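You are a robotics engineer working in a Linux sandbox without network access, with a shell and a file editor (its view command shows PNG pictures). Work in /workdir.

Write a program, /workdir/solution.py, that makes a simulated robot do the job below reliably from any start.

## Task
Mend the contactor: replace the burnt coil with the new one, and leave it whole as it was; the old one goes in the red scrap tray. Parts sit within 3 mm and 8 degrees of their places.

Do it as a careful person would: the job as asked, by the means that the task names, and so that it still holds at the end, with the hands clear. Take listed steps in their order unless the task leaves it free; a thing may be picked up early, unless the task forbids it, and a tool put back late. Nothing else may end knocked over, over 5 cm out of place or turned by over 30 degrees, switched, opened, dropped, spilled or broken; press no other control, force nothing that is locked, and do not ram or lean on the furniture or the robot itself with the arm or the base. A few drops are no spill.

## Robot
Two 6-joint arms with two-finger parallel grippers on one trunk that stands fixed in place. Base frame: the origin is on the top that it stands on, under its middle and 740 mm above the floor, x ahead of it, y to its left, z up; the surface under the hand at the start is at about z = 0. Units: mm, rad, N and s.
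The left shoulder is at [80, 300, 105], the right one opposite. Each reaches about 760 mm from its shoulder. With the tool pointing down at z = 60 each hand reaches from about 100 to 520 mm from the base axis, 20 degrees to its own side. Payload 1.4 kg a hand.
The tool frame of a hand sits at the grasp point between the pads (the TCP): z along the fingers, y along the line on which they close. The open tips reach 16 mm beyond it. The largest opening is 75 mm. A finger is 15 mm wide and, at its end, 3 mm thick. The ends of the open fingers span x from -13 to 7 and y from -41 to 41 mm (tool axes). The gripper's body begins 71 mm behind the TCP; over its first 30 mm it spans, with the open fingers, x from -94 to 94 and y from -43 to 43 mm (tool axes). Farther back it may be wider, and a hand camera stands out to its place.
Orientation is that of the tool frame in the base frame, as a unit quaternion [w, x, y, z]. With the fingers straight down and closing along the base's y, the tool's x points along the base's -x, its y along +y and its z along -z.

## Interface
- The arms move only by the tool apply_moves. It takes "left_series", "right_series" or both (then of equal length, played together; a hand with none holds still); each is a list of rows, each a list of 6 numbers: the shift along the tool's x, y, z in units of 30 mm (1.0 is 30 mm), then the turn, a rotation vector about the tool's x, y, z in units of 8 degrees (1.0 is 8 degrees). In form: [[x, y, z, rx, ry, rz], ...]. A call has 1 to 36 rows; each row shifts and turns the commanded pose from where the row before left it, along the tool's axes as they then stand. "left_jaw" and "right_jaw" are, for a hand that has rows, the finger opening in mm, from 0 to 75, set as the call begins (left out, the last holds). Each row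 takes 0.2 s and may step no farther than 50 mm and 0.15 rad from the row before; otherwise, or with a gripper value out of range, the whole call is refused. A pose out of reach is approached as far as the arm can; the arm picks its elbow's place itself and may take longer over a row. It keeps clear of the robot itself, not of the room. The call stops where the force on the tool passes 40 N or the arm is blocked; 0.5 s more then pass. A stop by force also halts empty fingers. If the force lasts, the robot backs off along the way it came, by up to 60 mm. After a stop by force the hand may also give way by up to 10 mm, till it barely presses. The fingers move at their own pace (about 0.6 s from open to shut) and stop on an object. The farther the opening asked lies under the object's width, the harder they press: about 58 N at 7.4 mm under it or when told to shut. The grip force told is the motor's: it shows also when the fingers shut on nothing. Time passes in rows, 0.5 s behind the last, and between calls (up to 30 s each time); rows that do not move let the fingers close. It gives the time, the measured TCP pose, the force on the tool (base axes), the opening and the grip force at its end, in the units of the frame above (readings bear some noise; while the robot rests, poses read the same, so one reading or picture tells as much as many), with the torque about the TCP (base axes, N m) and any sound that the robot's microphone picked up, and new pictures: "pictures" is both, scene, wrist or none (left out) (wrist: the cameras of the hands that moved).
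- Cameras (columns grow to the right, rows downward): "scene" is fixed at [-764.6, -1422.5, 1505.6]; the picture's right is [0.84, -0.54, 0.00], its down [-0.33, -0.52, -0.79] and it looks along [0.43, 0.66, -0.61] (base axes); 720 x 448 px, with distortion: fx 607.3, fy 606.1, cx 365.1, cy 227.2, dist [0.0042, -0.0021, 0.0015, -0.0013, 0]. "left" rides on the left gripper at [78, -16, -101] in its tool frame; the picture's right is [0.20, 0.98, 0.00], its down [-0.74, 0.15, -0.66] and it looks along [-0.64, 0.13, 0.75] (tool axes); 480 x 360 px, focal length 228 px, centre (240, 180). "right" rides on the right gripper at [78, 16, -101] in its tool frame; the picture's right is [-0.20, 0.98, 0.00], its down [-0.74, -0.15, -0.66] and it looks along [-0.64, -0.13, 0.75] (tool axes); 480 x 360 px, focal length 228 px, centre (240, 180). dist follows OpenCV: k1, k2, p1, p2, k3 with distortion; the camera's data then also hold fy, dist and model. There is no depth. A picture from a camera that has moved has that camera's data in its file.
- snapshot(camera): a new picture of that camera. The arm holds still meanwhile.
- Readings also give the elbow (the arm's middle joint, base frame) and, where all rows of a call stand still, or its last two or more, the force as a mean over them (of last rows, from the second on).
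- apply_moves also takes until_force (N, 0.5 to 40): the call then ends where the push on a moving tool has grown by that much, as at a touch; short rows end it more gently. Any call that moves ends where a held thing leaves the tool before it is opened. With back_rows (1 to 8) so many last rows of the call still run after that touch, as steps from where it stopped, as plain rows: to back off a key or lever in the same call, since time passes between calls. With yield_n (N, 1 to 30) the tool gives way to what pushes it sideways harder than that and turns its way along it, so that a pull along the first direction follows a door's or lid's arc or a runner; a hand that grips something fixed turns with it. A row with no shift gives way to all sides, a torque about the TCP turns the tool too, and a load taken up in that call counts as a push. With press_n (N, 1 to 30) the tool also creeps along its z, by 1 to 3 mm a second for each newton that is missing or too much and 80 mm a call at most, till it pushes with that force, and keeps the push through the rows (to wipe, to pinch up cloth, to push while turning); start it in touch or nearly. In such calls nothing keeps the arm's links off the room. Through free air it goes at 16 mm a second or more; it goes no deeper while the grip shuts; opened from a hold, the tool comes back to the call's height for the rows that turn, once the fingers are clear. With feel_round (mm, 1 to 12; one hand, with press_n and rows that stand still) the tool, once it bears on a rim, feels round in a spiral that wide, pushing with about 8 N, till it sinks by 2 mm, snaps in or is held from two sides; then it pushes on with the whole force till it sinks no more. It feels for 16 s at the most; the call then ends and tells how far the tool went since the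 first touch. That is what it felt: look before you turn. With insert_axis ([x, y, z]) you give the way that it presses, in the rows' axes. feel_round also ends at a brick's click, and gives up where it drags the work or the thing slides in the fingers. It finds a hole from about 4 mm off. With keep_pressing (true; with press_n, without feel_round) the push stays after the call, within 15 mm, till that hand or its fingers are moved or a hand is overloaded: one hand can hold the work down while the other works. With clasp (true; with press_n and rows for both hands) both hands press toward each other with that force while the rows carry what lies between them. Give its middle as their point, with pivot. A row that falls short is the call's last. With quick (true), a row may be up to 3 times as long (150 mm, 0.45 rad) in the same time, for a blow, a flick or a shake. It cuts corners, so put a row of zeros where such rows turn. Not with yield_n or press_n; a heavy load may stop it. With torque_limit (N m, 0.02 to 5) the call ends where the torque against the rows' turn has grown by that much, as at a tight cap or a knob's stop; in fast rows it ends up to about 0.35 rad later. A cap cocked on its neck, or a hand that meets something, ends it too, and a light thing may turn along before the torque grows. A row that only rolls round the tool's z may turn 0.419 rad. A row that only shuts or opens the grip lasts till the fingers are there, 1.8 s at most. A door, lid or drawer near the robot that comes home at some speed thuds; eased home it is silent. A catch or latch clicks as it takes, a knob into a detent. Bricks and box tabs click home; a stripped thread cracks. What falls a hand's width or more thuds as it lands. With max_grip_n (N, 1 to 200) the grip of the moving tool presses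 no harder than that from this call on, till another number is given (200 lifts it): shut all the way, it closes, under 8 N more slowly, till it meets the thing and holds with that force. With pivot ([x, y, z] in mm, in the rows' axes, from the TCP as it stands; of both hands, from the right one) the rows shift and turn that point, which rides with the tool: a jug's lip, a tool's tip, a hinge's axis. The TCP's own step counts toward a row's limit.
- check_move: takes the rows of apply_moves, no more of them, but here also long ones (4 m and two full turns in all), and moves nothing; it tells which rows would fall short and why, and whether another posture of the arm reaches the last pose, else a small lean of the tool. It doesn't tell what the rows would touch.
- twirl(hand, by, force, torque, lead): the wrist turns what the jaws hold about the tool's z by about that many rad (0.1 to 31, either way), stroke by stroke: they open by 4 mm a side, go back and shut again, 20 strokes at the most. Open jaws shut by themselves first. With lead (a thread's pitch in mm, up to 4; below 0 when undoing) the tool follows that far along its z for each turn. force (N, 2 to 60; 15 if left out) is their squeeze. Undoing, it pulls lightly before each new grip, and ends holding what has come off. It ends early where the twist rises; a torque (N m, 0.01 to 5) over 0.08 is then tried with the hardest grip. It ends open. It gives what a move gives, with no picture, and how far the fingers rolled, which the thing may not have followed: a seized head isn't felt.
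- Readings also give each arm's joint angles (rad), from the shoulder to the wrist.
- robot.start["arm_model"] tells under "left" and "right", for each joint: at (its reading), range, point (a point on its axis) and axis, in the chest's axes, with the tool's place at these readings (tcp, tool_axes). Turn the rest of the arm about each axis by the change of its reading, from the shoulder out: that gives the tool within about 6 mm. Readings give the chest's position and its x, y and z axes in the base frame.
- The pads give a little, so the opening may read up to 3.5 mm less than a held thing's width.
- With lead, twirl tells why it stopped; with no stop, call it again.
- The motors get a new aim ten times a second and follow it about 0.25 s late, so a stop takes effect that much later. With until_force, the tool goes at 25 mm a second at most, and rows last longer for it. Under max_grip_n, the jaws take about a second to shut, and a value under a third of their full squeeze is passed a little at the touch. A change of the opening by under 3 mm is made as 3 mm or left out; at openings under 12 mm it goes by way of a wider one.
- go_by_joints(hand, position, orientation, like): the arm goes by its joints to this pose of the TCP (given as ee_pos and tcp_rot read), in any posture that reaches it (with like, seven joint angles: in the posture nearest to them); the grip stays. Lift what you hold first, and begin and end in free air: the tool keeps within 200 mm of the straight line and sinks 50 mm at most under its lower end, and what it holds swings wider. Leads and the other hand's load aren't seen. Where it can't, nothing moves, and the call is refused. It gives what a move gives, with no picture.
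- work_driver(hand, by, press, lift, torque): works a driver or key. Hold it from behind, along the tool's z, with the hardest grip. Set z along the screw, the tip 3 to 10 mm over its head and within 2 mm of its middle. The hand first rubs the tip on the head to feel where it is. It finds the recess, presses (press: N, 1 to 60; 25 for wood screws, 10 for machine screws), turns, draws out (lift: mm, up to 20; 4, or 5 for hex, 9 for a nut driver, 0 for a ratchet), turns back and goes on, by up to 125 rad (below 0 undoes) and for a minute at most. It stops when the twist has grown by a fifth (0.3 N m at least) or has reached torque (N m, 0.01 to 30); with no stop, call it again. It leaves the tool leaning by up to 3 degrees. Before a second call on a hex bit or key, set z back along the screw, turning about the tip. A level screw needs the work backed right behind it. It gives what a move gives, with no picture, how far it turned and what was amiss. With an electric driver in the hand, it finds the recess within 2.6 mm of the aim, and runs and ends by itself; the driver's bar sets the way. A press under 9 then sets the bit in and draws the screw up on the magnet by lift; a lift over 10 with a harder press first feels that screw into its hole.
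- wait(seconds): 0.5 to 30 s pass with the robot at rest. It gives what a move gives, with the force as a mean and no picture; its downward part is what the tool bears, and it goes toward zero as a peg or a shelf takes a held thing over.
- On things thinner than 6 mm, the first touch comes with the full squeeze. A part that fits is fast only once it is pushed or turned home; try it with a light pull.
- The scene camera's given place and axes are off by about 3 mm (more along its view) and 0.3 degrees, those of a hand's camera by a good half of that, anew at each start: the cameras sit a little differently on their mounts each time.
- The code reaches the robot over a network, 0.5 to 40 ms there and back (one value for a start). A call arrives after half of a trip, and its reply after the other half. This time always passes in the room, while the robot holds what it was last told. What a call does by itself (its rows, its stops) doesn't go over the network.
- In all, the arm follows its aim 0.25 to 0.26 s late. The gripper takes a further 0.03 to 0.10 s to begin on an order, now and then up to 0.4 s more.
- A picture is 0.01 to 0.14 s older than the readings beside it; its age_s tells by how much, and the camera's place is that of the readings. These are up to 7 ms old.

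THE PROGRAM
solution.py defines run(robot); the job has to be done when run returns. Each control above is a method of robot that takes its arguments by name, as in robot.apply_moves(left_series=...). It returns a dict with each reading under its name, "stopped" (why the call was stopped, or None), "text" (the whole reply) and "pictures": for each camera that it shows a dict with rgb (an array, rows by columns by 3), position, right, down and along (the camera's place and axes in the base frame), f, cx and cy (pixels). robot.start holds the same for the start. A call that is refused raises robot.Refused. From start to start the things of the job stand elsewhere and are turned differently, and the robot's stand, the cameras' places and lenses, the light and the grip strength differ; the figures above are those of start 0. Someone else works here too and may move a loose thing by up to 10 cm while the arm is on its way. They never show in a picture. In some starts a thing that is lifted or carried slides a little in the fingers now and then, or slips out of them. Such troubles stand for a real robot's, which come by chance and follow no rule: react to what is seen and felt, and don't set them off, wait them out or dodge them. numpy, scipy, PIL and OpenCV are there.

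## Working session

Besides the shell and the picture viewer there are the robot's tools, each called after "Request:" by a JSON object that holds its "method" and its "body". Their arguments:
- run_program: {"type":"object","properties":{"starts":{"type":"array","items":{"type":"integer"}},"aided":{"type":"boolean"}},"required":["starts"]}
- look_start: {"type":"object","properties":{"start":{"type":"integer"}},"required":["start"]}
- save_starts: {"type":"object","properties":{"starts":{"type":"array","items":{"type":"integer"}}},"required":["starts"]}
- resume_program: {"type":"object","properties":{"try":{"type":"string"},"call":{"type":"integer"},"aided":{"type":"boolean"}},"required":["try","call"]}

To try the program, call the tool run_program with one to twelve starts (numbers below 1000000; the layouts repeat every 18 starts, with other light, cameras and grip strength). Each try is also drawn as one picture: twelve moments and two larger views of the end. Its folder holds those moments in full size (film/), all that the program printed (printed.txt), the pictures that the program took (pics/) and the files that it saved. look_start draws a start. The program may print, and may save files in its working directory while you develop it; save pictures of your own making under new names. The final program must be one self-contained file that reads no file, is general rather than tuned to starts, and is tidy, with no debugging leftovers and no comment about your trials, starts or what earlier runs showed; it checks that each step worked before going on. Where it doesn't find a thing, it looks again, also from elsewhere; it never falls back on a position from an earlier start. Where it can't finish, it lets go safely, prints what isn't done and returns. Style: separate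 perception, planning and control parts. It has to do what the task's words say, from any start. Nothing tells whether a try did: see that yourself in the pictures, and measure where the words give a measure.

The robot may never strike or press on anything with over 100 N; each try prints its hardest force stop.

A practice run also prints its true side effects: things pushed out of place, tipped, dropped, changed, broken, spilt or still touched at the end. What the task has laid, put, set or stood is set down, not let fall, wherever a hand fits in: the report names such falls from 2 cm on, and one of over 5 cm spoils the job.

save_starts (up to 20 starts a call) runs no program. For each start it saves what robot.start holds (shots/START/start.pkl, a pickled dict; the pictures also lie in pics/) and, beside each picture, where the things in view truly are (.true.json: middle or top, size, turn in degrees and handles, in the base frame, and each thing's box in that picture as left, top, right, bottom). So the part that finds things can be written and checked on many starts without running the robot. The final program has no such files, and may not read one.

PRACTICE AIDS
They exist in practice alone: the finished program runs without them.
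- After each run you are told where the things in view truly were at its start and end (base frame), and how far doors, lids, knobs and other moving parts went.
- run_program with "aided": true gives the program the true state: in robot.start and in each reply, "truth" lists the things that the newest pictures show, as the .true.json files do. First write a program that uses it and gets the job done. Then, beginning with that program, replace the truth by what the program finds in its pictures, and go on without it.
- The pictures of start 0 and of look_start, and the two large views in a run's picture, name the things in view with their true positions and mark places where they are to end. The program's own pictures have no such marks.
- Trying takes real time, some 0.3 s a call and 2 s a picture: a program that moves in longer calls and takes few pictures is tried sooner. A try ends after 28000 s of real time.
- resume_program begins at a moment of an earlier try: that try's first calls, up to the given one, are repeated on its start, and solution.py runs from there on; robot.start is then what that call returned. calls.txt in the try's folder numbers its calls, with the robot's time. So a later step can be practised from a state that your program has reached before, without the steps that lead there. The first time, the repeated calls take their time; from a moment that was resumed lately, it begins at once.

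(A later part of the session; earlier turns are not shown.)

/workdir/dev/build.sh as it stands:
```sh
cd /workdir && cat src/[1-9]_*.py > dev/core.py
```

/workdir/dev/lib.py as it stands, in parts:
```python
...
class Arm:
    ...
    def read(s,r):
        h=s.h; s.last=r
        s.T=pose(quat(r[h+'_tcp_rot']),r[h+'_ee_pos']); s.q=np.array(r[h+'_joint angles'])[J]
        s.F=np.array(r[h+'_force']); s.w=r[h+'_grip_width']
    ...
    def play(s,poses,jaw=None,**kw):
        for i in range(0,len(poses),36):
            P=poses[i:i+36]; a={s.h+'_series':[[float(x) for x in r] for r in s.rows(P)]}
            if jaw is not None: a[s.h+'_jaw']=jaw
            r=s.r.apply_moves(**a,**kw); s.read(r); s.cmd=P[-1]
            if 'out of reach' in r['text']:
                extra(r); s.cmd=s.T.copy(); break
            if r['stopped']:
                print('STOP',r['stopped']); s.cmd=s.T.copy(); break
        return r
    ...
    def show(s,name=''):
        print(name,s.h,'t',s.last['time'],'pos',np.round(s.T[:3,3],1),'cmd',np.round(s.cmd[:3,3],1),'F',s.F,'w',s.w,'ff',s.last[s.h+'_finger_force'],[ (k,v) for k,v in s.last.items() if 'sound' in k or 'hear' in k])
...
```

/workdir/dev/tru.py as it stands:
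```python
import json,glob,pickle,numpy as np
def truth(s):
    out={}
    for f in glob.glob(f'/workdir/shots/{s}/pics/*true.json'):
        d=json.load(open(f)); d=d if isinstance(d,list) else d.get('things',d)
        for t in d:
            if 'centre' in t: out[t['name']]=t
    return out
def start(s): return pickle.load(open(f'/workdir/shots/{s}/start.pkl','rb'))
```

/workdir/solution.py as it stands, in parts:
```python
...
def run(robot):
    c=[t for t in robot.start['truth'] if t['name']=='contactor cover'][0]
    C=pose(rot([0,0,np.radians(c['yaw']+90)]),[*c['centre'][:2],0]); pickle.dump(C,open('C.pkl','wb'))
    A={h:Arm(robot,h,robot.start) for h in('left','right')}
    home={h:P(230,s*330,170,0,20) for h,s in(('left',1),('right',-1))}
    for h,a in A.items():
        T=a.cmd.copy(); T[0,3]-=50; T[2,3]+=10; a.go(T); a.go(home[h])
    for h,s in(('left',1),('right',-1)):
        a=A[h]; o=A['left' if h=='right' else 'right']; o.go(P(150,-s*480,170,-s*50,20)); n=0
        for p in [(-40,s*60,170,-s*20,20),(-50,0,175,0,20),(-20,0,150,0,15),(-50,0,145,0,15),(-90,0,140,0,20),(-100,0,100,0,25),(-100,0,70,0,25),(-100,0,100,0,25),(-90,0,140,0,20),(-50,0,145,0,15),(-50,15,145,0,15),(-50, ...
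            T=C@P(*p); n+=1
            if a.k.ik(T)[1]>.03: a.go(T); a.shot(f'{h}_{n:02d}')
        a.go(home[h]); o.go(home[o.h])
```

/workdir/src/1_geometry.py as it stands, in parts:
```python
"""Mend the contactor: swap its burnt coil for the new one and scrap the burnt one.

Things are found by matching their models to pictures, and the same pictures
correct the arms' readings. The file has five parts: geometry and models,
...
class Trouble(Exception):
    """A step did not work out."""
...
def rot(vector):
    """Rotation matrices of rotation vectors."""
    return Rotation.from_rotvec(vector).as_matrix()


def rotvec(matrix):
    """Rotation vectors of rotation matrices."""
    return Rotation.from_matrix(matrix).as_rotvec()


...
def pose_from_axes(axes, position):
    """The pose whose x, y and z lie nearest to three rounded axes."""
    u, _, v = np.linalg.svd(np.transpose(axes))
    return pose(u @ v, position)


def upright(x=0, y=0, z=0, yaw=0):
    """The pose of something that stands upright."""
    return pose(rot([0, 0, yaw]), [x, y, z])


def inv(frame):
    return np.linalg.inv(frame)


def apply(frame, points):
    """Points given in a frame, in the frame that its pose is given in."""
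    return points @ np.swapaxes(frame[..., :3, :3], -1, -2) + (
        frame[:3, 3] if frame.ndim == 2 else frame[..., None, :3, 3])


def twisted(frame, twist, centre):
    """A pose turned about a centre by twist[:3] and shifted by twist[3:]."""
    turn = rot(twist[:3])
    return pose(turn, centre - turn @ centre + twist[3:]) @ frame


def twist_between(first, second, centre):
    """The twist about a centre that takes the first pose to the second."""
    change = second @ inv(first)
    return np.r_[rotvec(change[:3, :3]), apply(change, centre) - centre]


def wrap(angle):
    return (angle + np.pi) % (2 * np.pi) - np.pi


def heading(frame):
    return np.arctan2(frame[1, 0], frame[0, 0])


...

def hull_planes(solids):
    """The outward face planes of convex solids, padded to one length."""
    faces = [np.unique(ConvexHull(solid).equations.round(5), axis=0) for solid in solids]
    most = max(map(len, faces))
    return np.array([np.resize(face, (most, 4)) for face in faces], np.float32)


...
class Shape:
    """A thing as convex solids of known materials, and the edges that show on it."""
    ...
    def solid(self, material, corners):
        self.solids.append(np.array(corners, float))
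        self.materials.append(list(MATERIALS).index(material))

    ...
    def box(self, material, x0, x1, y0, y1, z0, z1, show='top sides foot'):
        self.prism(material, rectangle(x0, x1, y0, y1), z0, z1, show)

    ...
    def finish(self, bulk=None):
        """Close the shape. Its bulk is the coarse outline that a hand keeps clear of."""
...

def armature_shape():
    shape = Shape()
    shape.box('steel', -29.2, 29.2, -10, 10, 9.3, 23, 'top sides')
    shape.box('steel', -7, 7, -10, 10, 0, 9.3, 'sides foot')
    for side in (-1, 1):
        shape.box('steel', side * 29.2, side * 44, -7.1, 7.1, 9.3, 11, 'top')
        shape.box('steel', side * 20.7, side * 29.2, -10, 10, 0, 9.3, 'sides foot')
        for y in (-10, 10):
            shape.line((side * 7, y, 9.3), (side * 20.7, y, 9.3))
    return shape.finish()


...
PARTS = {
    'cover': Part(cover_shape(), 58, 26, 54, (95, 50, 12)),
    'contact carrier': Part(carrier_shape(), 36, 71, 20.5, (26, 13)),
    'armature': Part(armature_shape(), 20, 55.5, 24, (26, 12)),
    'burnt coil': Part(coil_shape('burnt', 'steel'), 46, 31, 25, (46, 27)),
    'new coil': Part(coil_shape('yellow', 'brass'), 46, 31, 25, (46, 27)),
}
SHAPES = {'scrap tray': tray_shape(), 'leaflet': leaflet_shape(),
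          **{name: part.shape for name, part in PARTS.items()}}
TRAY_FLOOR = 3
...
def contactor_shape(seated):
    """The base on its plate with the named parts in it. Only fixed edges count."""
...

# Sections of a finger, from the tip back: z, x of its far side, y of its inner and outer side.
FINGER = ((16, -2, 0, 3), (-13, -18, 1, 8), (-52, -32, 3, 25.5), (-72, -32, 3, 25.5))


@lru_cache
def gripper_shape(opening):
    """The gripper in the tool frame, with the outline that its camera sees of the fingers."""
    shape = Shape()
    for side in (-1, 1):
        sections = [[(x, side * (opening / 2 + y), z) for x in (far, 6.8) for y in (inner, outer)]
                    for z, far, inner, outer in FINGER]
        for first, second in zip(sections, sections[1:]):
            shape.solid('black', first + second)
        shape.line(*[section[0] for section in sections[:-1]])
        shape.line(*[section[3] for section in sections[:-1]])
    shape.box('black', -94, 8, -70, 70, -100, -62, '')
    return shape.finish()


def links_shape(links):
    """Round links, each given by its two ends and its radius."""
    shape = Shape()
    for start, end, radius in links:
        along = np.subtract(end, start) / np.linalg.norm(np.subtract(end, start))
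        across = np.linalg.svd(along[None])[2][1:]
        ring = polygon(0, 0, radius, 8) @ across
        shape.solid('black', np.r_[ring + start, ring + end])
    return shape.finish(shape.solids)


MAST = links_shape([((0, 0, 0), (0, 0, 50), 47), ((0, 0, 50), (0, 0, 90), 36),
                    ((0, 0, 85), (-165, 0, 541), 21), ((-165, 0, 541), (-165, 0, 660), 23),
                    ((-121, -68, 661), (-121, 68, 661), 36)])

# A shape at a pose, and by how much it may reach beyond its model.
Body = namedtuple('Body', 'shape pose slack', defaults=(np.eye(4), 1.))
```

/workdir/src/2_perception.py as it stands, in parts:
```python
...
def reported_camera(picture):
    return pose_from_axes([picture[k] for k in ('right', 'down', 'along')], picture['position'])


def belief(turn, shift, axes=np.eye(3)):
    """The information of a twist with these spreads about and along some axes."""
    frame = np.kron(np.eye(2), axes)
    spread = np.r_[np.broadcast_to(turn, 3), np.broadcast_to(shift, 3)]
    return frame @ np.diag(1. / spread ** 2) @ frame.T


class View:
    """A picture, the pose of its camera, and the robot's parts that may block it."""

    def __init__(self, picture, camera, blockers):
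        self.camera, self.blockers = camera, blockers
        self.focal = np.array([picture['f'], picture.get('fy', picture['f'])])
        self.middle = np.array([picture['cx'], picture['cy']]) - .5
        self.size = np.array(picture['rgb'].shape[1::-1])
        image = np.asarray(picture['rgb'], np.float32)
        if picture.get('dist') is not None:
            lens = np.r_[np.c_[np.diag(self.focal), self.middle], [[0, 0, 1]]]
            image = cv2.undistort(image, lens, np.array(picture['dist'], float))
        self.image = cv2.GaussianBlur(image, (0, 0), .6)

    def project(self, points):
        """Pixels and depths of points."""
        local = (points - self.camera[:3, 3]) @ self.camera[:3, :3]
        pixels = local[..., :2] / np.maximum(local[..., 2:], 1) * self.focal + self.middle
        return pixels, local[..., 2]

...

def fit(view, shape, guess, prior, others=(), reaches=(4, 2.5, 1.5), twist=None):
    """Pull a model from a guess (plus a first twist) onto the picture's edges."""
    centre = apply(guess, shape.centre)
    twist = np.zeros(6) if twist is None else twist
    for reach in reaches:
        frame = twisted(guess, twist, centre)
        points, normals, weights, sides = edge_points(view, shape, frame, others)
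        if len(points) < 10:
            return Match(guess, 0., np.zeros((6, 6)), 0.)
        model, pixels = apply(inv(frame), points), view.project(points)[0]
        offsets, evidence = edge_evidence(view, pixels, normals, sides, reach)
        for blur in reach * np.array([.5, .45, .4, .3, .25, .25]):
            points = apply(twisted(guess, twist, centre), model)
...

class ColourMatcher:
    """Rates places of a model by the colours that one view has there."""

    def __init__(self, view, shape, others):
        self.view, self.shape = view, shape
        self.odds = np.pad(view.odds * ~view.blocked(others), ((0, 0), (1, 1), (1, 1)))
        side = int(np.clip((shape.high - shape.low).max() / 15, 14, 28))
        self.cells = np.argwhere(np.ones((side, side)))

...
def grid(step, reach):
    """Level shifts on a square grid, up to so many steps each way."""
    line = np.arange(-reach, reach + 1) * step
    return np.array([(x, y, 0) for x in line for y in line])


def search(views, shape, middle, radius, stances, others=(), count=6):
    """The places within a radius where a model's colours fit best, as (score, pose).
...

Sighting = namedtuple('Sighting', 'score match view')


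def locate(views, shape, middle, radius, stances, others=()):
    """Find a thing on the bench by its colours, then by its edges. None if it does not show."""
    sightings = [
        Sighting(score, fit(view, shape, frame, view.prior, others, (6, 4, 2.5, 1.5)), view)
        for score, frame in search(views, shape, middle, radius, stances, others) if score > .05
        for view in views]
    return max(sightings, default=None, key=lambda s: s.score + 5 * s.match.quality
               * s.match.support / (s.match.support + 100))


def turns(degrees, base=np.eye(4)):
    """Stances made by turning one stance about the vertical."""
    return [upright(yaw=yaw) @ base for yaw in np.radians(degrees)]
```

View /tmp/v.png

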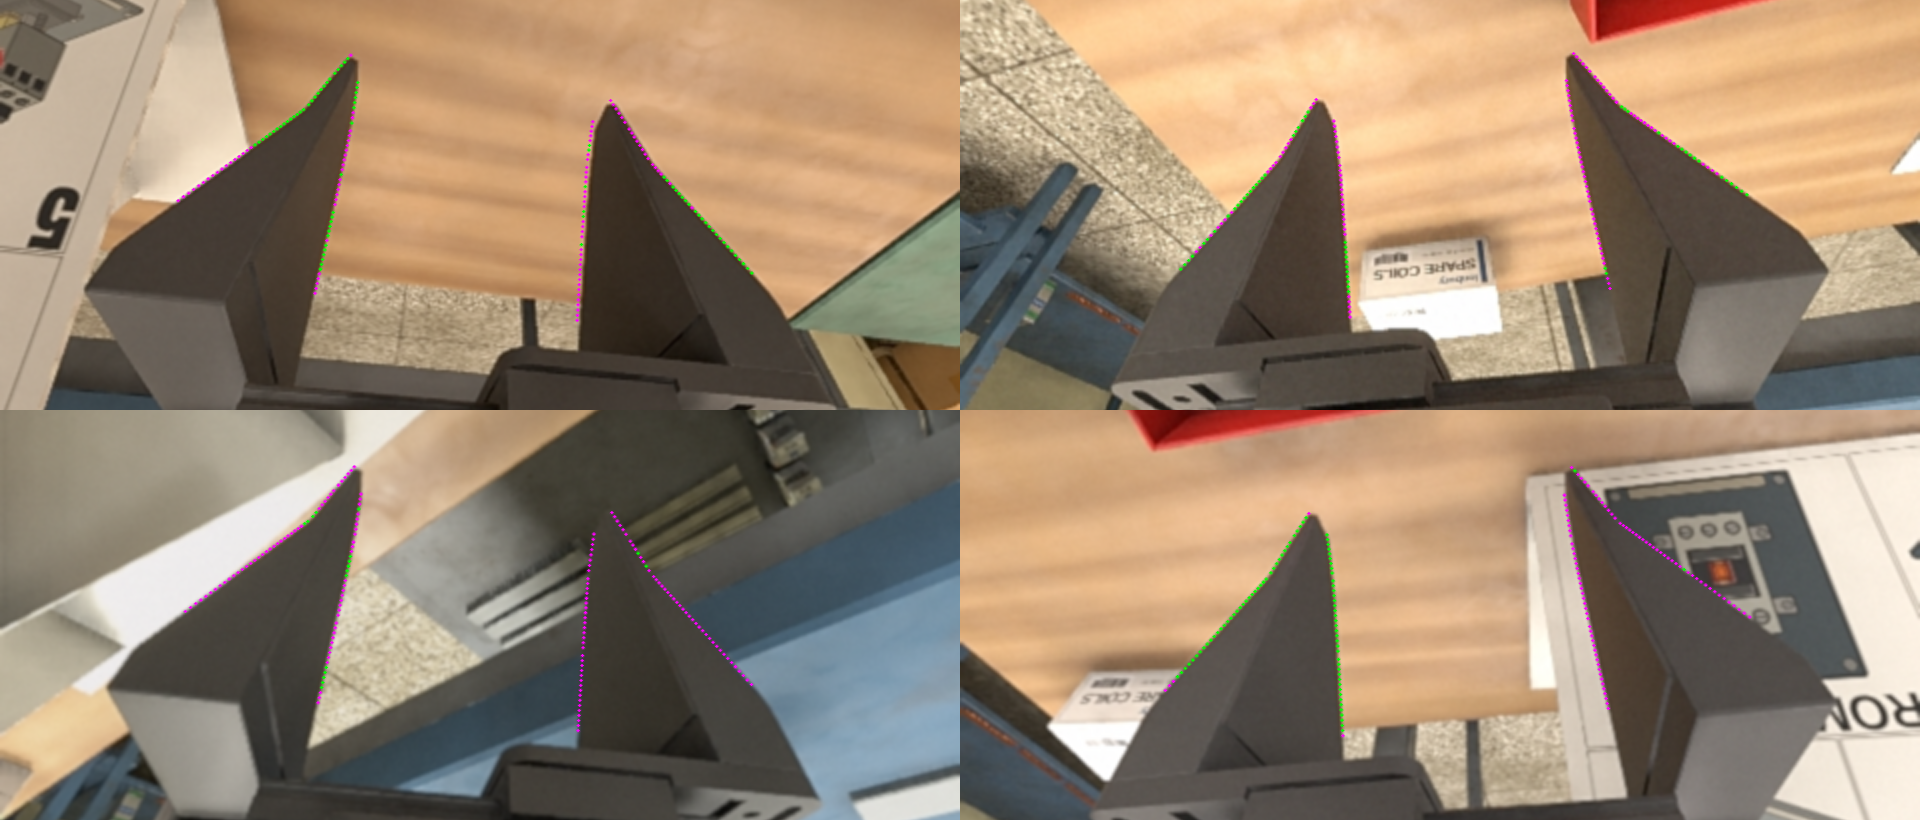

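```bash
cd /workdir; python3 - <<'E'
s=open('src/1_geometry.py').read()
a=s.index("# Sections of a finger"); b=s.index("def links_shape")
s=s[:a]+'''# Sections of a finger, from the tip back: z, x of its far side, y of its inner and outer side.
FINGER = ((16, -2, 0, 2), (-13, -28, 0, 7), (-50, -58, 2, 24), (-72, -58, 2, 27))


@lru_cache
def gripper_shape(opening):
    """The gripper in the tool frame."""
    shape = Shape()
    for side in (-1, 1):
        sections = [[(x, side * (opening / 2 + y), z) for x in (far, 7) for y in (inner, outer)]
                    for z, far, inner, outer in FINGER]
        for first, second in zip(sections, sections[1:]):
            shape.solid('black', first + second)
    shape.box('black', -90, 8, -46, 46, -101, -64, '')
    return shape.finish(shape.solids)


'''+s[b:]
s=s.replace('''def inv(frame):''','''def raised(frame, height):
    return upright(z=height) @ frame


def pointing_down(position, yaw=0, tilt=0):
    """A tool pose with the fingers down, their tips tilted forward along the heading yaw."""
    return pose(rot([0, 0, yaw]) @ rot([0, np.pi - tilt, 0]), position)


def inv(frame):''')
s=s.replace("(95, 50, 12)","(98, 48, 12)")
a=s.index("def hull_planes")
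s=s[:a]+'''def lattice(low, high, spacing):
    """Points that fill a box, no farther apart than the spacing."""
    lines = [np.linspace(a, b, int(np.ceil((b - a) / spacing)) + 1) for a, b in zip(low, high)]
    return np.array(list(product(*lines)))


'''+s[a:]
a=s.index("# A shape at a pose")
s=s[:a]+'''# A shape at a pose, and by how much it may reach beyond its model.
Body = namedtuple('Body', 'shape pose slack', defaults=(np.eye(4), 1.))

HANDS = {'left': 1, 'right': -1}
JOINTS = [0, 1, 3, 4, 5, 6]


class Kinematics:
    """One arm's joints and tool pose. Every method also takes arrays of postures or poses."""

    def __init__(self, start, side):
        model, chest = start['arm_model'][side], np.array(start['chest position'])
        self.home, self.limits, points, axes = (
            np.array(model[key], float)[JOINTS] for key in ('at', 'range', 'point', 'axis'))
        self.points = points + chest
        self.axes = axes / np.linalg.norm(axes, axis=1, keepdims=True)
        self.home_tool = pose_from_axes(model['tool_axes'], model['tcp'] + chest)
        self.foot = self.points[0] * (1, 1, 0)

    def chain(self, joints):
        """The tool pose, and a point and the direction of each joint's axis."""
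        turn = rot((self.axes * (joints - self.home)[..., None]).reshape(-1, 3))
        turn = turn.reshape(np.shape(joints) + (3, 3))
        links = pose(turn, self.points - (turn @ self.points[..., None])[..., 0])
        for i in range(1, 6):
            links[..., i, :, :] = links[..., i - 1, :, :] @ links[..., i, :, :]
        points = (links[..., :3, :3] @ self.points[..., None])[..., 0] + links[..., :3, 3]
        axes = (links[..., :3, :3] @ self.axes[..., None])[..., 0]
        return links[..., 5, :, :] @ self.home_tool, points, axes

    def tool(self, joints):
        return self.chain(joints)[0]

    def solve(self, target):
        """The joints for a tool pose, and their room to the limits (negative: out of reach)."""
        targets = target.reshape(-1, 4, 4)
        joints = np.tile(self.home, (len(targets), 1))
        joints[:, 0] = np.arctan2(*(targets[:, :3, 3] - self.foot)[:, 1::-1].T)
        todo = np.arange(len(targets))
        for _ in range(25):
            tool, points, axes = self.chain(joints[todo])
            turn = rotvec(targets[todo, :3, :3] @ tool[:, :3, :3].transpose(0, 2, 1))
            error = np.c_[targets[todo, :3, 3] - tool[:, :3, 3], 200 * turn]
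            effect = np.concatenate([np.cross(axes, tool[:, None, :3, 3] - points), 200 * axes], 2)
            step = np.linalg.solve(effect @ effect.transpose(0, 2, 1) + 25 * np.eye(6),
                                   effect @ error[..., None])[..., 0]
            joints[todo] += step / np.maximum(1, 2 * np.abs(step).max(1, keepdims=True))
            todo = todo[np.linalg.norm(error, axis=1) > .1]
            if not len(todo):
                break
        room = self.room(joints)
        room[todo] = -1
        return joints.reshape(target.shape[:-2] + (6,)), room.reshape(target.shape[:-2])

    def room(self, joints):
        return np.minimum(joints - self.limits[:, 0], self.limits[:, 1] - joints).min(-1)

    def links(self, joints):
        """The arm from its foot to the gripper, as one shape."""
        tool, (_, shoulder, elbow, wrist, _, _), _ = self.chain(joints)
        return links_shape([(self.foot, shoulder + (0, 0, 30), 45),
                            (shoulder, elbow + .15 * (elbow - shoulder), 43),
                            (elbow + .15 * (elbow - wrist), wrist + .12 * (wrist - elbow), 46),
                            (wrist, apply(tool, np.array([-44, 0, -90])), 45),
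                            (*apply(tool, np.array([[0, 0, -115], [98, 0, -105]])), 24)])
'''
open('src/1_geometry.py','w').write(s)
s=open('src/2_perception.py').read()
s=s.replace('''    """A picture, the pose of its camera, and the robot's parts that may block it."""

    def __init__(self, picture, camera, blockers):
        self.camera, self.blockers = camera, blockers
''','''    """A picture, the pose of its camera, and the robot's parts that may block it."""

    def __init__(self, picture, camera, blockers, doubt=np.zeros((6, 6))):
        self.camera, self.blockers = camera, blockers
        self.doubt = doubt      # covariance of the camera's pose, as a twist about the origin
''')
s=s.replace('''def belief(turn, shift, axes=np.eye(3)):
    """The information of a twist with these spreads about and along some axes."""
    frame = np.kron(np.eye(2), axes)
    spread = np.r_[np.broadcast_to(turn, 3), np.broadcast_to(shift, 3)]
    return frame @ np.diag(1. / spread ** 2) @ frame.T
''','''def scatter(turn, shift, axes=np.eye(3)):
    """The covariance of a twist with these spreads about and along some axes."""
    frame = np.kron(np.eye(2), axes)
    spread = np.r_[np.broadcast_to(turn, 3), np.broadcast_to(shift, 3)]
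    return frame @ np.diag(spread ** 2.) @ frame.T


def about(centre):
    """The matrix that restates a twist about the origin as one about a centre."""
    return np.block([[np.eye(3), np.zeros((3, 3))], [np.cross(centre, np.eye(3)), np.eye(3)]])
''')
s=s.replace('''    def project(self, points):''','''    def doubt_at(self, point):
        """How far off a thing at a point may seem, for the camera's pose not being known."""
        return about(point) @ self.doubt @ about(point).T

    def project(self, points):''')
s=s.replace('''def fit(view, shape, guess, prior, others=(), reaches=(4, 2.5, 1.5), twist=None):
    """Pull a model from a guess (plus a first twist) onto the picture's edges."""
    centre = apply(guess, shape.centre)
    twist = np.zeros(6) if twist is None else twist
''','''def fit(view, shape, guess, doubt, others=(), reaches=(4, 2.5, 1.5), twist=np.zeros(6)):
    """Pull a model from a guess, known with some doubt, onto the picture's edges."""
    centre, prior = apply(guess, shape.centre), inv(doubt)
''')
s=s.replace('''class ColourMatcher:''','''def track(view, shape, guess, doubt, others=(), tries=8):
    """Fit a model from its guessed pose and from some poses round it, and keep the best."""
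    twists = np.random.default_rng(0).multivariate_normal(np.zeros(6), doubt, tries)
    matches = [fit(view, shape, guess, doubt, others, twist=twist)
               for twist in [np.zeros(6), *twists]]
    centre = apply(guess, shape.centre)

    def merit(match):
        twist = twist_between(guess, match.pose, centre)
        return match.quality - .004 * twist @ np.linalg.solve(doubt, twist)

    return max(matches, key=merit)


class ColourMatcher:''')
a=s.index("Sighting = "); b=s.index("def turns(")
s=s[:a]+'''Sighting = namedtuple('Sighting', 'score match view')


def locate(views, shape, middle, radius, stances, others=()):
    """Find a thing on the bench by its colours, then by its edges. None if it does not show."""
    sightings = []
    for score, frame in search(views, shape, middle, radius, stances, others):
        for view in views if score > .05 else ():
            doubt = scatter((.006, .006, .12), (12, 12, 1.5)) + view.doubt_at(frame[:3, 3])
            match = fit(view, shape, frame, doubt, others, (6, 4, 2.5, 1.5))
            sightings.append(Sighting(score, match, view))
    return max(sightings, default=None, key=lambda s: s.score + 5 * s.match.quality
               * s.match.support / (s.match.support + 100))


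'''+s[b:]+'''

class Calibration:
    """A Kalman filter for the contactor's place and the errors of the joints and cameras.

    The contactor is fixed to the bench, so each picture of it tells where that camera is."""

    CONTACTOR = slice(0, 3)
    CAMERA = {'scene': slice(3, 9), 'left': slice(9, 15), 'right': slice(15, 21)}
    ARM = {'left': slice(21, 27), 'right': slice(27, 33)}

    def __init__(self):
        mount, arm = [.004] * 3 + [1.5] * 3, [.022, .012, .016, .025, .03, .045]
        spreads = [.2, 30, 30] + [.006] * 3 + [4] * 3 + 2 * mount + 2 * arm
        self.state, self.covariance = np.zeros(33), np.diag(np.square(spreads))

    @property
    def contactor(self):
        yaw, x, y = self.state[self.CONTACTOR]
        return upright(x, y, 0, yaw)

    def put_contactor(self, frame):
        self.state[self.CONTACTOR] = heading(frame), *frame[:2, 3]

    def joint_errors(self, side):
        return self.state[self.ARM[side]]

    def loosen(self, side, travel):
        """Play and sag change the joints' errors, the more the farther they have turned."""
        index = np.r_[self.ARM[side]]
        self.covariance[index, index] += (.001 + .003 * np.minimum(travel / .1, 1)) ** 2

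    def camera(self, name, nominal, arm=None):
        """A camera's true pose, and the twist about the origin that each unknown gives it."""
        effect, frame = np.zeros((6, 33)), nominal
        if arm is not None:
            tool, points, axes = arm
            effect[:, self.ARM[name]] = np.c_[axes, np.cross(points, axes)].T
            frame = tool @ nominal
        effect[:, self.CAMERA[name]] = about(-frame[:3, 3]) @ np.kron(np.eye(2), frame[:3, :3])
        return frame @ twisted(np.eye(4), self.state[self.CAMERA[name]], np.zeros(3)), effect

    def seeming(self, effect, centre):
        """The twist about a centre by which each unknown seems to move the contactor."""
        jacobian = -about(centre) @ effect
        jacobian[2:5, self.CONTACTOR] += np.eye(3)
        return jacobian

    def update(self, jacobian, twist, information):
        """Take in that the contactor was seen off its place. Tells whether that is believable."""
        noise = inv(information + inv(scatter(1, 300))) * 2 + scatter(.0008, .12)
        expected = jacobian @ self.covariance @ jacobian.T + noise
        if twist @ np.linalg.solve(expected, twist) > 80:
            return False
        gain = self.covariance @ jacobian.T @ inv(expected)
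        self.state += gain @ twist
        self.covariance -= gain @ expected @ gain.T
        return True


class World:
    """What is where, as far as the pictures have shown."""

    def __init__(self):
        self.calibration = Calibration()
        self.contactor_found = False
        self.seated = ('burnt coil', 'armature', 'contact carrier', 'cover')
        self.loose = {}

    def seat(self, name):
        return raised(self.calibration.contactor, PARTS[name].seat)

    def pose(self, name):
        return self.seat(name) if name in self.seated else self.loose[name]

    def lift_out(self, name):
        self.seated = tuple(part for part in self.seated if part != name)
        self.loose.pop(name, None)

    def contactor(self, but=None):
        seated = tuple(part for part in self.seated if part != but)
        return Body(contactor_shape(seated), self.calibration.contactor, .8)

    def bodies(self, *but):
        """All known things, but for the named ones."""
        bodies = [Body(SHAPES[name], frame, 8 if name == 'leaflet' else 2)
                  for name, frame in self.loose.items() if name not in but]
        if self.contactor_found and 'contactor' not in but:
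            bodies.append(self.contactor(*set(but) & set(self.seated)))
        return bodies


class Eyes:
    """Takes pictures and keeps the world up to date with them."""

    def __init__(self, robot, world, hands):
        self.robot, self.world, self.hands = robot, world, hands
        self.calibration = world.calibration

    def view(self, name, picture=None):
        """A camera's view, its pose corrected by the contactor wherever that shows."""
        if picture is None:
            picture = self.robot.snapshot(camera=name)['pictures'][name]
        view, effect = self._view(name, picture)
        if self.world.contactor_found and self._calibrate(view, effect):
            view, _ = self._view(name, picture)
            view.anchored = True
        return view

    def _view(self, name, picture):
        own = self.hands.get(name)
        if own is None:
            camera, effect = self.calibration.camera(name, reported_camera(picture))
        else:
            camera, effect = self.calibration.camera(name, own.mount, own.arm.chain(own.joints))
        blockers = [Body(MAST)]
        for hand in self.hands.values():
            blockers += hand.bodies(2)[1:] if hand is own else hand.bodies(4)
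        view = View(picture, camera, blockers, effect @ self.calibration.covariance @ effect.T)
        view.anchored = False
        return view, effect

    def _calibrate(self, view, effect):
        shape, frame, _ = self.world.contactor()
        centre, others = apply(frame, shape.centre), self.world.bodies('contactor')
        jacobian = self.calibration.seeming(effect, centre)
        doubt = jacobian @ self.calibration.covariance @ jacobian.T + scatter(.003, .7)
        blur = np.sqrt(np.trace(doubt[3:, 3:])) * view.focal[0] / max(view.project(centre)[1], 90)
        if blur < 5:
            match = track(view, shape, frame, 2 * doubt, others, 2)
        else:
            match = track(view, shape, frame, 2 * doubt, others, 8)
            stances = turns((-6, 0, 6), upright(yaw=heading(frame)))
            for _, place in search([view], shape, centre, 60, stances, others, 3):
                twist = twist_between(frame, place, centre)
                rival = fit(view, shape, frame, 2 * doubt, others, (8, 6, 4, 2.5, 1.5), twist)
                match = max(match, rival, key=lambda m: m.quality)
        return (match.quality > .42 and match.support > 70 and self.calibration.update(
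            jacobian, twist_between(frame, match.pose, centre), match.information))

    def find_contactor(self, views):
        sighting = locate(views, self.world.contactor().shape, (270, 0), 380,
                          turns(range(-90, 91, 15)), self.world.bodies())
        if sighting and sighting.score > .4 and sighting.match.quality > .45:
            self.calibration.put_contactor(sighting.match.pose)
            self.world.contactor_found = True
        return self.world.contactor_found

    def find_leaflet(self, views):
        sighting = locate(views, SHAPES['leaflet'], (480, 0), 330, turns(range(-63, 64, 9)))
        if sighting and sighting.score > .5 and sighting.match.quality > .4:
            self.world.loose['leaflet'] = sighting.match.pose
        return 'leaflet' in self.world.loose

    def find(self, name, views, middle, radius, stances=None, on=()):
        """Look for a loose thing round a point, and note its place. Tells whether it shows."""
        known = self.world.loose.get(name)
        stances = stances or turns(range(0, 180, 15))
        sighting = locate(views, SHAPES[name], middle, radius, stances,
                          self.world.bodies(name, *on))
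        if not (sighting and sighting.score > .45 and sighting.match.quality > .28):
            return False
        frame = sighting.match.pose
        if known is not None and abs(wrap(heading(frame) - heading(known))) > np.pi / 2:
            frame = frame @ upright(yaw=np.pi)
        self.world.loose[name] = frame
        return True

    def find_again(self, name, view, on=()):
        """Look for a loose thing where it was, then as far round as it may have been moved."""
        known = self.world.loose[name]
        stances = turns((-12, 0, 12), pose(known[:3, :3], (0, 0, known[2, 3] if on else 0)))
        return (self.find(name, [view], known[:3, 3], 25, stances, on)
                or self.find(name, [view], known[:3, 3], 160, on=on))

    def measure_seated(self, name, view):
        """Where a part sits in the contactor."""
        others = self.world.bodies(name)
        return track(view, SHAPES[name], self.world.seat(name), scatter(.02, 1.5), others)

    def measure_held(self, hand, view):
        """Update where the held part is in the fingers. Tells how well it shows."""
        tool = hand.pose
        doubt = scatter((.012, .05, .012), (2.5, 1.5, 2.5), tool[:3, :3])
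        view.blockers = [body for body in view.blockers if body.shape is not SHAPES[hand.load]]
        match = track(view, SHAPES[hand.load], tool @ hand.load_pose, doubt, self.world.bodies())
        if match.quality > .25:
            hand.load_pose = inv(tool) @ match.pose
        return match.quality
'''
open('src/2_perception.py','w').write(s)
E
cat > src/3_planning.py <<'E'


# =============================================================================
# Planning
# =============================================================================

# grip: the tool's pose in the part's frame; target: where the part is to go; final: whether
# that is its destination, or a stop on the bench from which another grip takes it on.
Plan = namedtuple('Plan', 'cost hand grip width target final')


def gaps(points, bodies):
    """For each point, a lower bound on its distance from the nearest of some bodies."""
    points = np.asarray(points, np.float32)
    least = np.full(points.shape[:-1], np.inf, np.float32)
    for body in bodies:
        local = apply(inv(body.pose).astype(np.float32), points.reshape(-1, 3)).T
        for planes in body.shape.bulk:
            gap = (planes[:, :3] @ local + planes[:, 3:]).max(0) - body.slack
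            least = np.minimum(least, gap.reshape(least.shape))
    return least


def hand_outline(opening, load=None, load_pose=None):
    """Balls (x, y, z, radius in the tool frame) that outline a hand and what it holds."""
    gripper = gripper_shape(opening)
    points = [np.unique(gripper.corners, axis=0), lattice((-90, -46, -64), (8, 46, -64), 33)]
    if load is not None:
        points.append(apply(load_pose, lattice(SHAPES[load].low, SHAPES[load].high, 35)))
    balls = [(80, 0, -105, 30), (40, 0, -112, 20), (-44, 0, -120, 42), (-44, 0, -170, 45)]
    return np.r_[np.pad(np.vstack(points), ((0, 0), (0, 1))), balls]


def clearance(arm, joints, outline, bodies, floor=0):
    """How far the hand and the forearm stay from some bodies and from the floor level."""
    tool, points, _ = arm.chain(joints)
    share = np.linspace(0, 1, 5)[:, None]
    forearm = points[..., 2:3, :] * (1 - share) + points[..., 3:4, :] * share
    centres = np.concatenate([apply(tool, outline[:, :3]), forearm], -2)
    room = np.minimum(gaps(centres, bodies), centres[..., 2] - floor)
    return (room - np.r_[outline[:, 3], [45] * 5]).min(-1)


def between(knots, count):
    """Evenly spaced postures on the straight pieces between knots (the second last axis)."""
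    share = np.arange(1, count + 1)[:, None] / count
    pieces = knots[..., :-1, None, :] * (1 - share) + knots[..., 1:, None, :] * share
    return np.concatenate([knots[..., :1, :], pieces.reshape(knots.shape[:-2] + (-1, 6))], -2)


def route(arm, start, goal, outline, bodies, floor=0):
    """A path of postures from start to goal that keeps clear of some bodies."""
    def rate(vias):
        ends = np.ones((len(vias), 1, 1))
        paths = between(np.concatenate([ends * start, vias, ends * goal], 1), 12)
        clear = clearance(arm, paths, outline, bodies, floor)
        steps = (np.linalg.norm(np.diff(arm.tool(paths)[..., :3, 3], axis=1), axis=2)
                 + 60 * np.linalg.norm(np.diff(paths, axis=1), axis=2))
        tight = np.maximum(0, 32 - np.minimum(clear[:, 1:], clear[:, :-1]))
        return (steps * (1 + (tight / 9) ** 2)).sum(1), paths, clear

    ends = arm.tool(np.array([start, goal]))
    level = ends[:, 2, 3].max() - ends[:, 2, 3]
    seeds = [between(np.array([start, goal]), 3)[1:3]]
    for extra in (0, 20, 50):
        vias, room = arm.solve(np.array([raised(*pair) for pair in zip(ends, level + extra)]))
        seeds += [vias] * bool(room.min() > .02)
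    vias, random = np.array(seeds), np.random.default_rng(0)
    for spread in (.3, .25, .2, .15, .1, .07, .05, .03):
        costs, paths, clear = rate(vias)
        best = costs.argmin()
        if clear[best].min() >= min(24, clear[best, 0] - 1, clear[best, -1] - 1):
            break
        shaken = vias[best] + spread * random.normal(size=(60, 2, 6)) * (1, 1, 1, 1, .5, 1)
        vias = np.r_[vias[best][None], shaken.clip(*(arm.limits + (.06, -.06)).T)]
    if clear[best].min() < min(6, clear[best, 0] - 4, clear[best, -1] - 4):
        raise Trouble('there is no clear way for the arm')
    return paths[best]


def open_height(name):
    """How far over its grip open fingers are well clear of a part."""
    return SHAPES[name].high[2] - PARTS[name].grip + 16 + 26


def jaw_gap(width):
    """The opening with which the fingers go round something of that width."""
    return int(min(75, width + 22))


class Planner:
    """Chooses hands, grips and places."""

    CARRY = 30
    OVER_TRAY = 62

    def __init__(self, world, hands):
        self.world, self.hands = world, hands

    def obstacles(self, hand, *but, resting=False):
        """What a hand has to keep clear of; the other arm is where it is, or at rest."""
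        bodies = self.world.bodies(*but) + [Body(MAST, slack=6)]
        for other in self.hands.values():
            if other is not hand:
                bodies += other.bodies(35, self.rest(other) if resting else None)
        return bodies

    @staticmethod
    def rest(hand):
        """The posture in which an arm is out of the way."""
        position = hand.arm.foot + (150, 105 * HANDS[hand.side], 185)
        return hand.arm.solve(pointing_down(position, 0, .35))[0]

    @staticmethod
    def lookout(hand, inward):
        """The posture from which a hand's camera looks over the bench, turned inward."""
        side = HANDS[hand.side]
        position = hand.arm.foot + (170 * np.cos(inward / 4), -side * 170 * np.sin(inward / 4), 185)
        return hand.arm.solve(pointing_down(position, -side * inward, .3))[0]

    def route(self, hand, goal, floor=0):
        outline = hand_outline(round(hand.opening), hand.load, hand.load_pose)
        return route(hand.arm, hand.joints, goal, outline, self.obstacles(hand), floor)

    def heights(self, name, place):
        """How high over its grip the hand comes and goes: with open fingers, and with the part."""
        laden = {'contactor': PARTS[name].gates[0], 'scrap tray': self.OVER_TRAY}
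        laden = laden.get(place, self.CARRY)
        return max(laden, open_height(name)), laden

    def grips(self, name):
        """The ways to hold a part, as (cost, grip, width)."""
        part = PARTS[name]
        ways = [(0, part.width), (np.pi, part.width)]
        if 'coil' in name:
            ways += [(yaw, 2 * part.shape.high[0]) for yaw in (-np.pi / 2, np.pi / 2)]
        return [(abs(tilt - 15) / 12, pointing_down((0, 0, part.grip), yaw, np.radians(tilt)), width)
                for yaw, width in ways for tilt in range(0, 41, 5)]

    def strain(self, hand, name, grip, width, frames, place):
        """How awkward it is to hold a part at some poses and over them; inf where impossible."""
        tools = np.array([raised(frames @ grip, z) for z in (0, self.heights(name, place)[0] + 6)])
        joints, room = hand.arm.solve(tools)
        cost, usable = np.full(len(frames), np.inf), room.min(0) > .03
        if usable.any():
            joints, room = joints[:, usable], room[:, usable].min(0)
            clear = clearance(hand.arm, joints, hand_outline(jaw_gap(width)),
                              self.obstacles(hand, name, place, resting=True), -40).min(0)
            reach = np.linalg.norm(frames[usable, :3, 3] - hand.arm.foot, axis=1)
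            cost[usable] = np.where(clear > 2, (
                10 * np.maximum(0, .25 - room) + np.maximum(0, 30 - clear) ** 2 / 120
                + np.abs(joints[0, :, 5]) / 2 + np.abs(reach - 290) / 100
                + np.maximum(0, 210 - reach) / 20), np.inf)
        return cost

    def options(self, name, frames, place):
        """The hands and grips that can serve one of some poses, as plans, best first."""
        plans = []
        for hand, (cost, grip, width) in product(self.hands.values(), self.grips(name)):
            if place != 'contactor' or width == PARTS[name].width:
                costs = cost + self.strain(hand, name, grip, width, frames, place)
                plans.append(Plan(costs.min(), hand, grip, width, frames[costs.argmin()], True))
        return sorted((plan for plan in plans if plan.cost < np.inf), key=lambda plan: plan.cost)

    def targets(self, name, place):
        """The poses in which a part may end in the contactor or in the tray."""
        if place == 'contactor':
            frames = turns((0, 180) if 'coil' in name else (0,))
            return self.world.seat(name) @ np.array(frames)
        return raised(self.world.pose(place), TRAY_FLOOR) @ np.array(turns(range(0, 360, 30)))

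    def spots(self, name):
        """Free poses for a part on the bench round the contactor, and what each costs."""
        middle = self.world.calibration.contactor[:3, 3]
        places = middle + grid(30, 11)
        distance = np.linalg.norm(places - middle, axis=1)
        bodies = self.world.bodies(name) + [Body(MAST, slack=40)]
        free = gaps(places + (0, 0, 8), bodies) - np.hypot(*SHAPES[name].high[:2])
        cost = distance / 100 + np.maximum(0, 45 - free) / 15
        for hand in self.hands.values():
            free = np.minimum(free, np.linalg.norm(places - hand.arm.foot, axis=1) - 150)
        for other in set(self.world.loose) & set(PARTS) - {name}:
            apart = np.linalg.norm(places - self.world.loose[other][:3, 3], axis=1)
            cost += np.maximum(0, (170 if other == 'new coil' else 120) - apart) / 10
        keep = (free > 15) & (distance < 330) & (places[:, 0] > 60)
        stances = turns(range(0, 360, 30))
        frames = [upright(*place) @ stance for place in places[keep] for stance in stances]
        return np.array(frames).reshape(-1, 4, 4), np.repeat(cost[keep], len(stances))

    def transfers(self, name, place):
        """Plans for taking a part to the 'bench', 'scrap tray' or 'contactor', best first."""
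        source = 'contactor' if name in self.world.seated else 'bench'
        pickups = self.options(name, self.world.pose(name)[None], source)
        plans, onward = [], []
        if place != 'bench':
            frames = self.targets(name, place)
            for pickup in pickups:
                if place != 'contactor' or pickup.width == PARTS[name].width:
                    costs = self.strain(pickup.hand, name, pickup.grip, pickup.width, frames, place)
                    plans.append(pickup._replace(cost=pickup.cost + costs.min(),
                                                 target=frames[costs.argmin()]))
            onward = self.options(name, frames, place)[:1]
        if place == 'bench' or onward and min([plan.cost for plan in plans], default=99) > 13:
            frames, costs = self.spots(name)
            for plan in onward:
                costs = costs + plan.cost + 5 + self.strain(
                    plan.hand, name, plan.grip, plan.width, frames, 'bench')
            for hand in self.hands.values():
                for pickup in [plan for plan in pickups if plan.hand is hand][:2]:
                    total = costs + self.strain(hand, name, pickup.grip, pickup.width, frames, 'bench')
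                    plans.append(pickup._replace(cost=pickup.cost + total.min(), final=not onward,
                                                 target=frames[total.argmin()]))
        return sorted((plan for plan in plans if plan.cost < np.inf), key=lambda plan: plan.cost)
E
cat > src/4_control.py <<'E'


# =============================================================================
# Control
# =============================================================================

class Slipped(Trouble):
    """The held part has left the fingers."""


class Hand:
    """One arm and its gripper. Postures and poses are true ones, not the motors' readings."""

    # How far a joint's command has to lead it before it moves backward or forward.
    FRICTION = np.radians([[-.25, -.42, -.75, -.25, -.38, -.33], [.25, .6, .35, .45, .42, .38]])

    def __init__(self, robot, side, calibration):
        self.robot, self.side, self.calibration = robot, side, calibration
        self.arm = Kinematics(robot.start, side)
        self._read(robot.start)
        self.mount = inv(self.arm.tool(self.reading)) @ reported_camera(robot.start['pictures'][side])
        self.command, self.friction = self.reading.copy(), self.FRICTION.copy()
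        self.load, self.load_pose, self.load_width = None, None, 0

    def _read(self, reply):
        self.reading = np.array(reply[f'{self.side}_joint angles'])[JOINTS]
        self.opening = reply[f'{self.side}_grip_width']
        self.squeeze = reply[f'{self.side}_finger_force']
        self.heard = reply.get('heard') or ''

    @property
    def joints(self):
        return self.reading + self.calibration.joint_errors(self.side)

    @property
    def pose(self):
        return self.arm.tool(self.joints)

    @property
    def held_pose(self):
        return self.pose @ self.load_pose

    def bodies(self, slack, joints=None):
        """The arm, the gripper and what it holds, as they are or in another posture."""
        joints = self.joints if joints is None else joints
        tool = self.arm.tool(joints)
        bodies = [Body(self.arm.links(joints), slack=slack),
                  Body(gripper_shape(round(self.opening)), tool, slack)]
        if self.load is not None:
            bodies.append(Body(SHAPES[self.load], tool @ self.load_pose, slack + 1))
        return bodies

    def _rows(self, commands):
        tools = self.arm.tool(np.array([self.command, *commands]))
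        steps = inv(tools[:-1]) @ tools[1:]
        return np.c_[steps[:, :3, 3] / 30, rotvec(steps[:, :3, :3]) / np.radians(8)].tolist()

    def _paced(self, commands, pace):
        """Commands respaced into rows of at most pace mm, which start and end gently."""
        commands = np.array([self.command, *commands])
        rows = np.array(self._rows(commands[1:]))
        effort = np.maximum(np.linalg.norm(rows[:, :3], axis=1) * 30 / pace,
                            np.linalg.norm(rows[:, 3:], axis=1) * 1.3)
        marks = np.r_[0, np.cumsum(effort + 1e-9)]
        count = int(marks[-1]) + 3
        speeds = np.minimum(1, np.minimum(np.arange(count), np.arange(count)[::-1]) / 3 + 1 / 3)
        at = np.cumsum(speeds) / speeds.sum() * marks[-1]
        return np.transpose([np.interp(at, marks, joint) for joint in commands.T])

    def _send(self, commands, **options):
        """Play commands, row by row. Tells whether they ran to their end."""
        commands = np.array([*commands, commands[-1]])
        for first in range(0, len(commands), 36):
            batch, before = commands[first:first + 36], self.reading
            try:
                reply = self.robot.apply_moves(**{f'{self.side}_series': self._rows(batch)}, **options)
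            except self.robot.Refused as refusal:
                raise Trouble(f'a move was refused: {refusal}') from refusal
            self._read(reply)
            self.calibration.loosen(self.side, np.abs(self.reading - before))
            short = 'out of reach' in reply['text']
            if not (reply['stopped'] or short):
                self.command = batch[-1]
            elif 'on the row' in str(reply['stopped']):
                way = between(np.array([self.command, *batch]), 8)
                apart = self.arm.tool(way)[:, :3, 3] - self.arm.tool(self.reading)[:3, 3]
                self.command = way[np.linalg.norm(apart, axis=1).argmin()]
            else:
                self.command = self.reading.copy()
            if self.load is not None and self.opening < self.load_width - 6:
                raise Slipped(f'the {self.load} slipped out of the fingers')
            if short:
                raise Trouble(f'the {self.side} arm cannot go where it should')
            if reply['stopped']:
                return False
        return True

    def _led(self, path):
        """The commands that make the joints follow a path in spite of their friction."""
        path = path - self.calibration.joint_errors(self.side)
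        lead, last, commands = self.command - self.reading, self.reading, []
        for posture in path:
            lead = np.clip(lead + 5 * (posture - last), np.minimum(self.friction[0], lead),
                           np.maximum(self.friction[1], lead))
            commands.append(posture + lead)
            last = posture
        return commands

    def follow(self, path, pace=28, **options):
        """Follow a path through free air. Tells whether nothing stopped the hand."""
        before = self.reading
        if not self._send(self._paced(self._led(path), pace), **options):
            return False
        lead, turned = self.command - self.reading, self.reading - before
        forward = lead > self.friction.mean(0)
        sliding = np.where(forward, turned, -turned) > .004
        self.friction[forward[sliding].astype(int), sliding] = lead[sliding]
        drift = self.friction.mean(0) - self.FRICTION.mean(0)
        half = np.clip(np.diff(self.friction, axis=0)[0] / np.diff(self.FRICTION, axis=0)[0], .6, 1.6)
        self.friction = self.FRICTION.mean(0) + (self.FRICTION - self.FRICTION.mean(0)) * half
        self.command = self.command - drift
        return True

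    def line(self, target):
        """The postures on the straight way to a tool pose."""
        start = self.pose
        twist = twist_between(start, target, start[:3, 3])
        count = int(np.linalg.norm(twist[3:]) / 4 + np.linalg.norm(twist[:3]) / .04) + 1
        path, room = self.arm.solve(np.array(
            [twisted(start, twist * i / count, start[:3, 3]) for i in range(1, count + 1)]))
        if room.min() < 0:
            raise Trouble(f'the {self.side} arm does not reach there')
        return path

    def go(self, target, tolerance=1.5, pace=14):
        """Go straight to a tool pose, and correct till the readings agree."""
        for _ in range(4):
            if not self.follow(self.line(target), pace):
                raise Trouble(f'the {self.side} hand met something')
            if self.miss(target) < tolerance:
                break

    def miss(self, target):
        twist = twist_between(self.pose, target, self.pose[:3, 3])
        return np.linalg.norm(twist * (60, 60, 60, 1, 1, .6))

    def feel_down(self, target):
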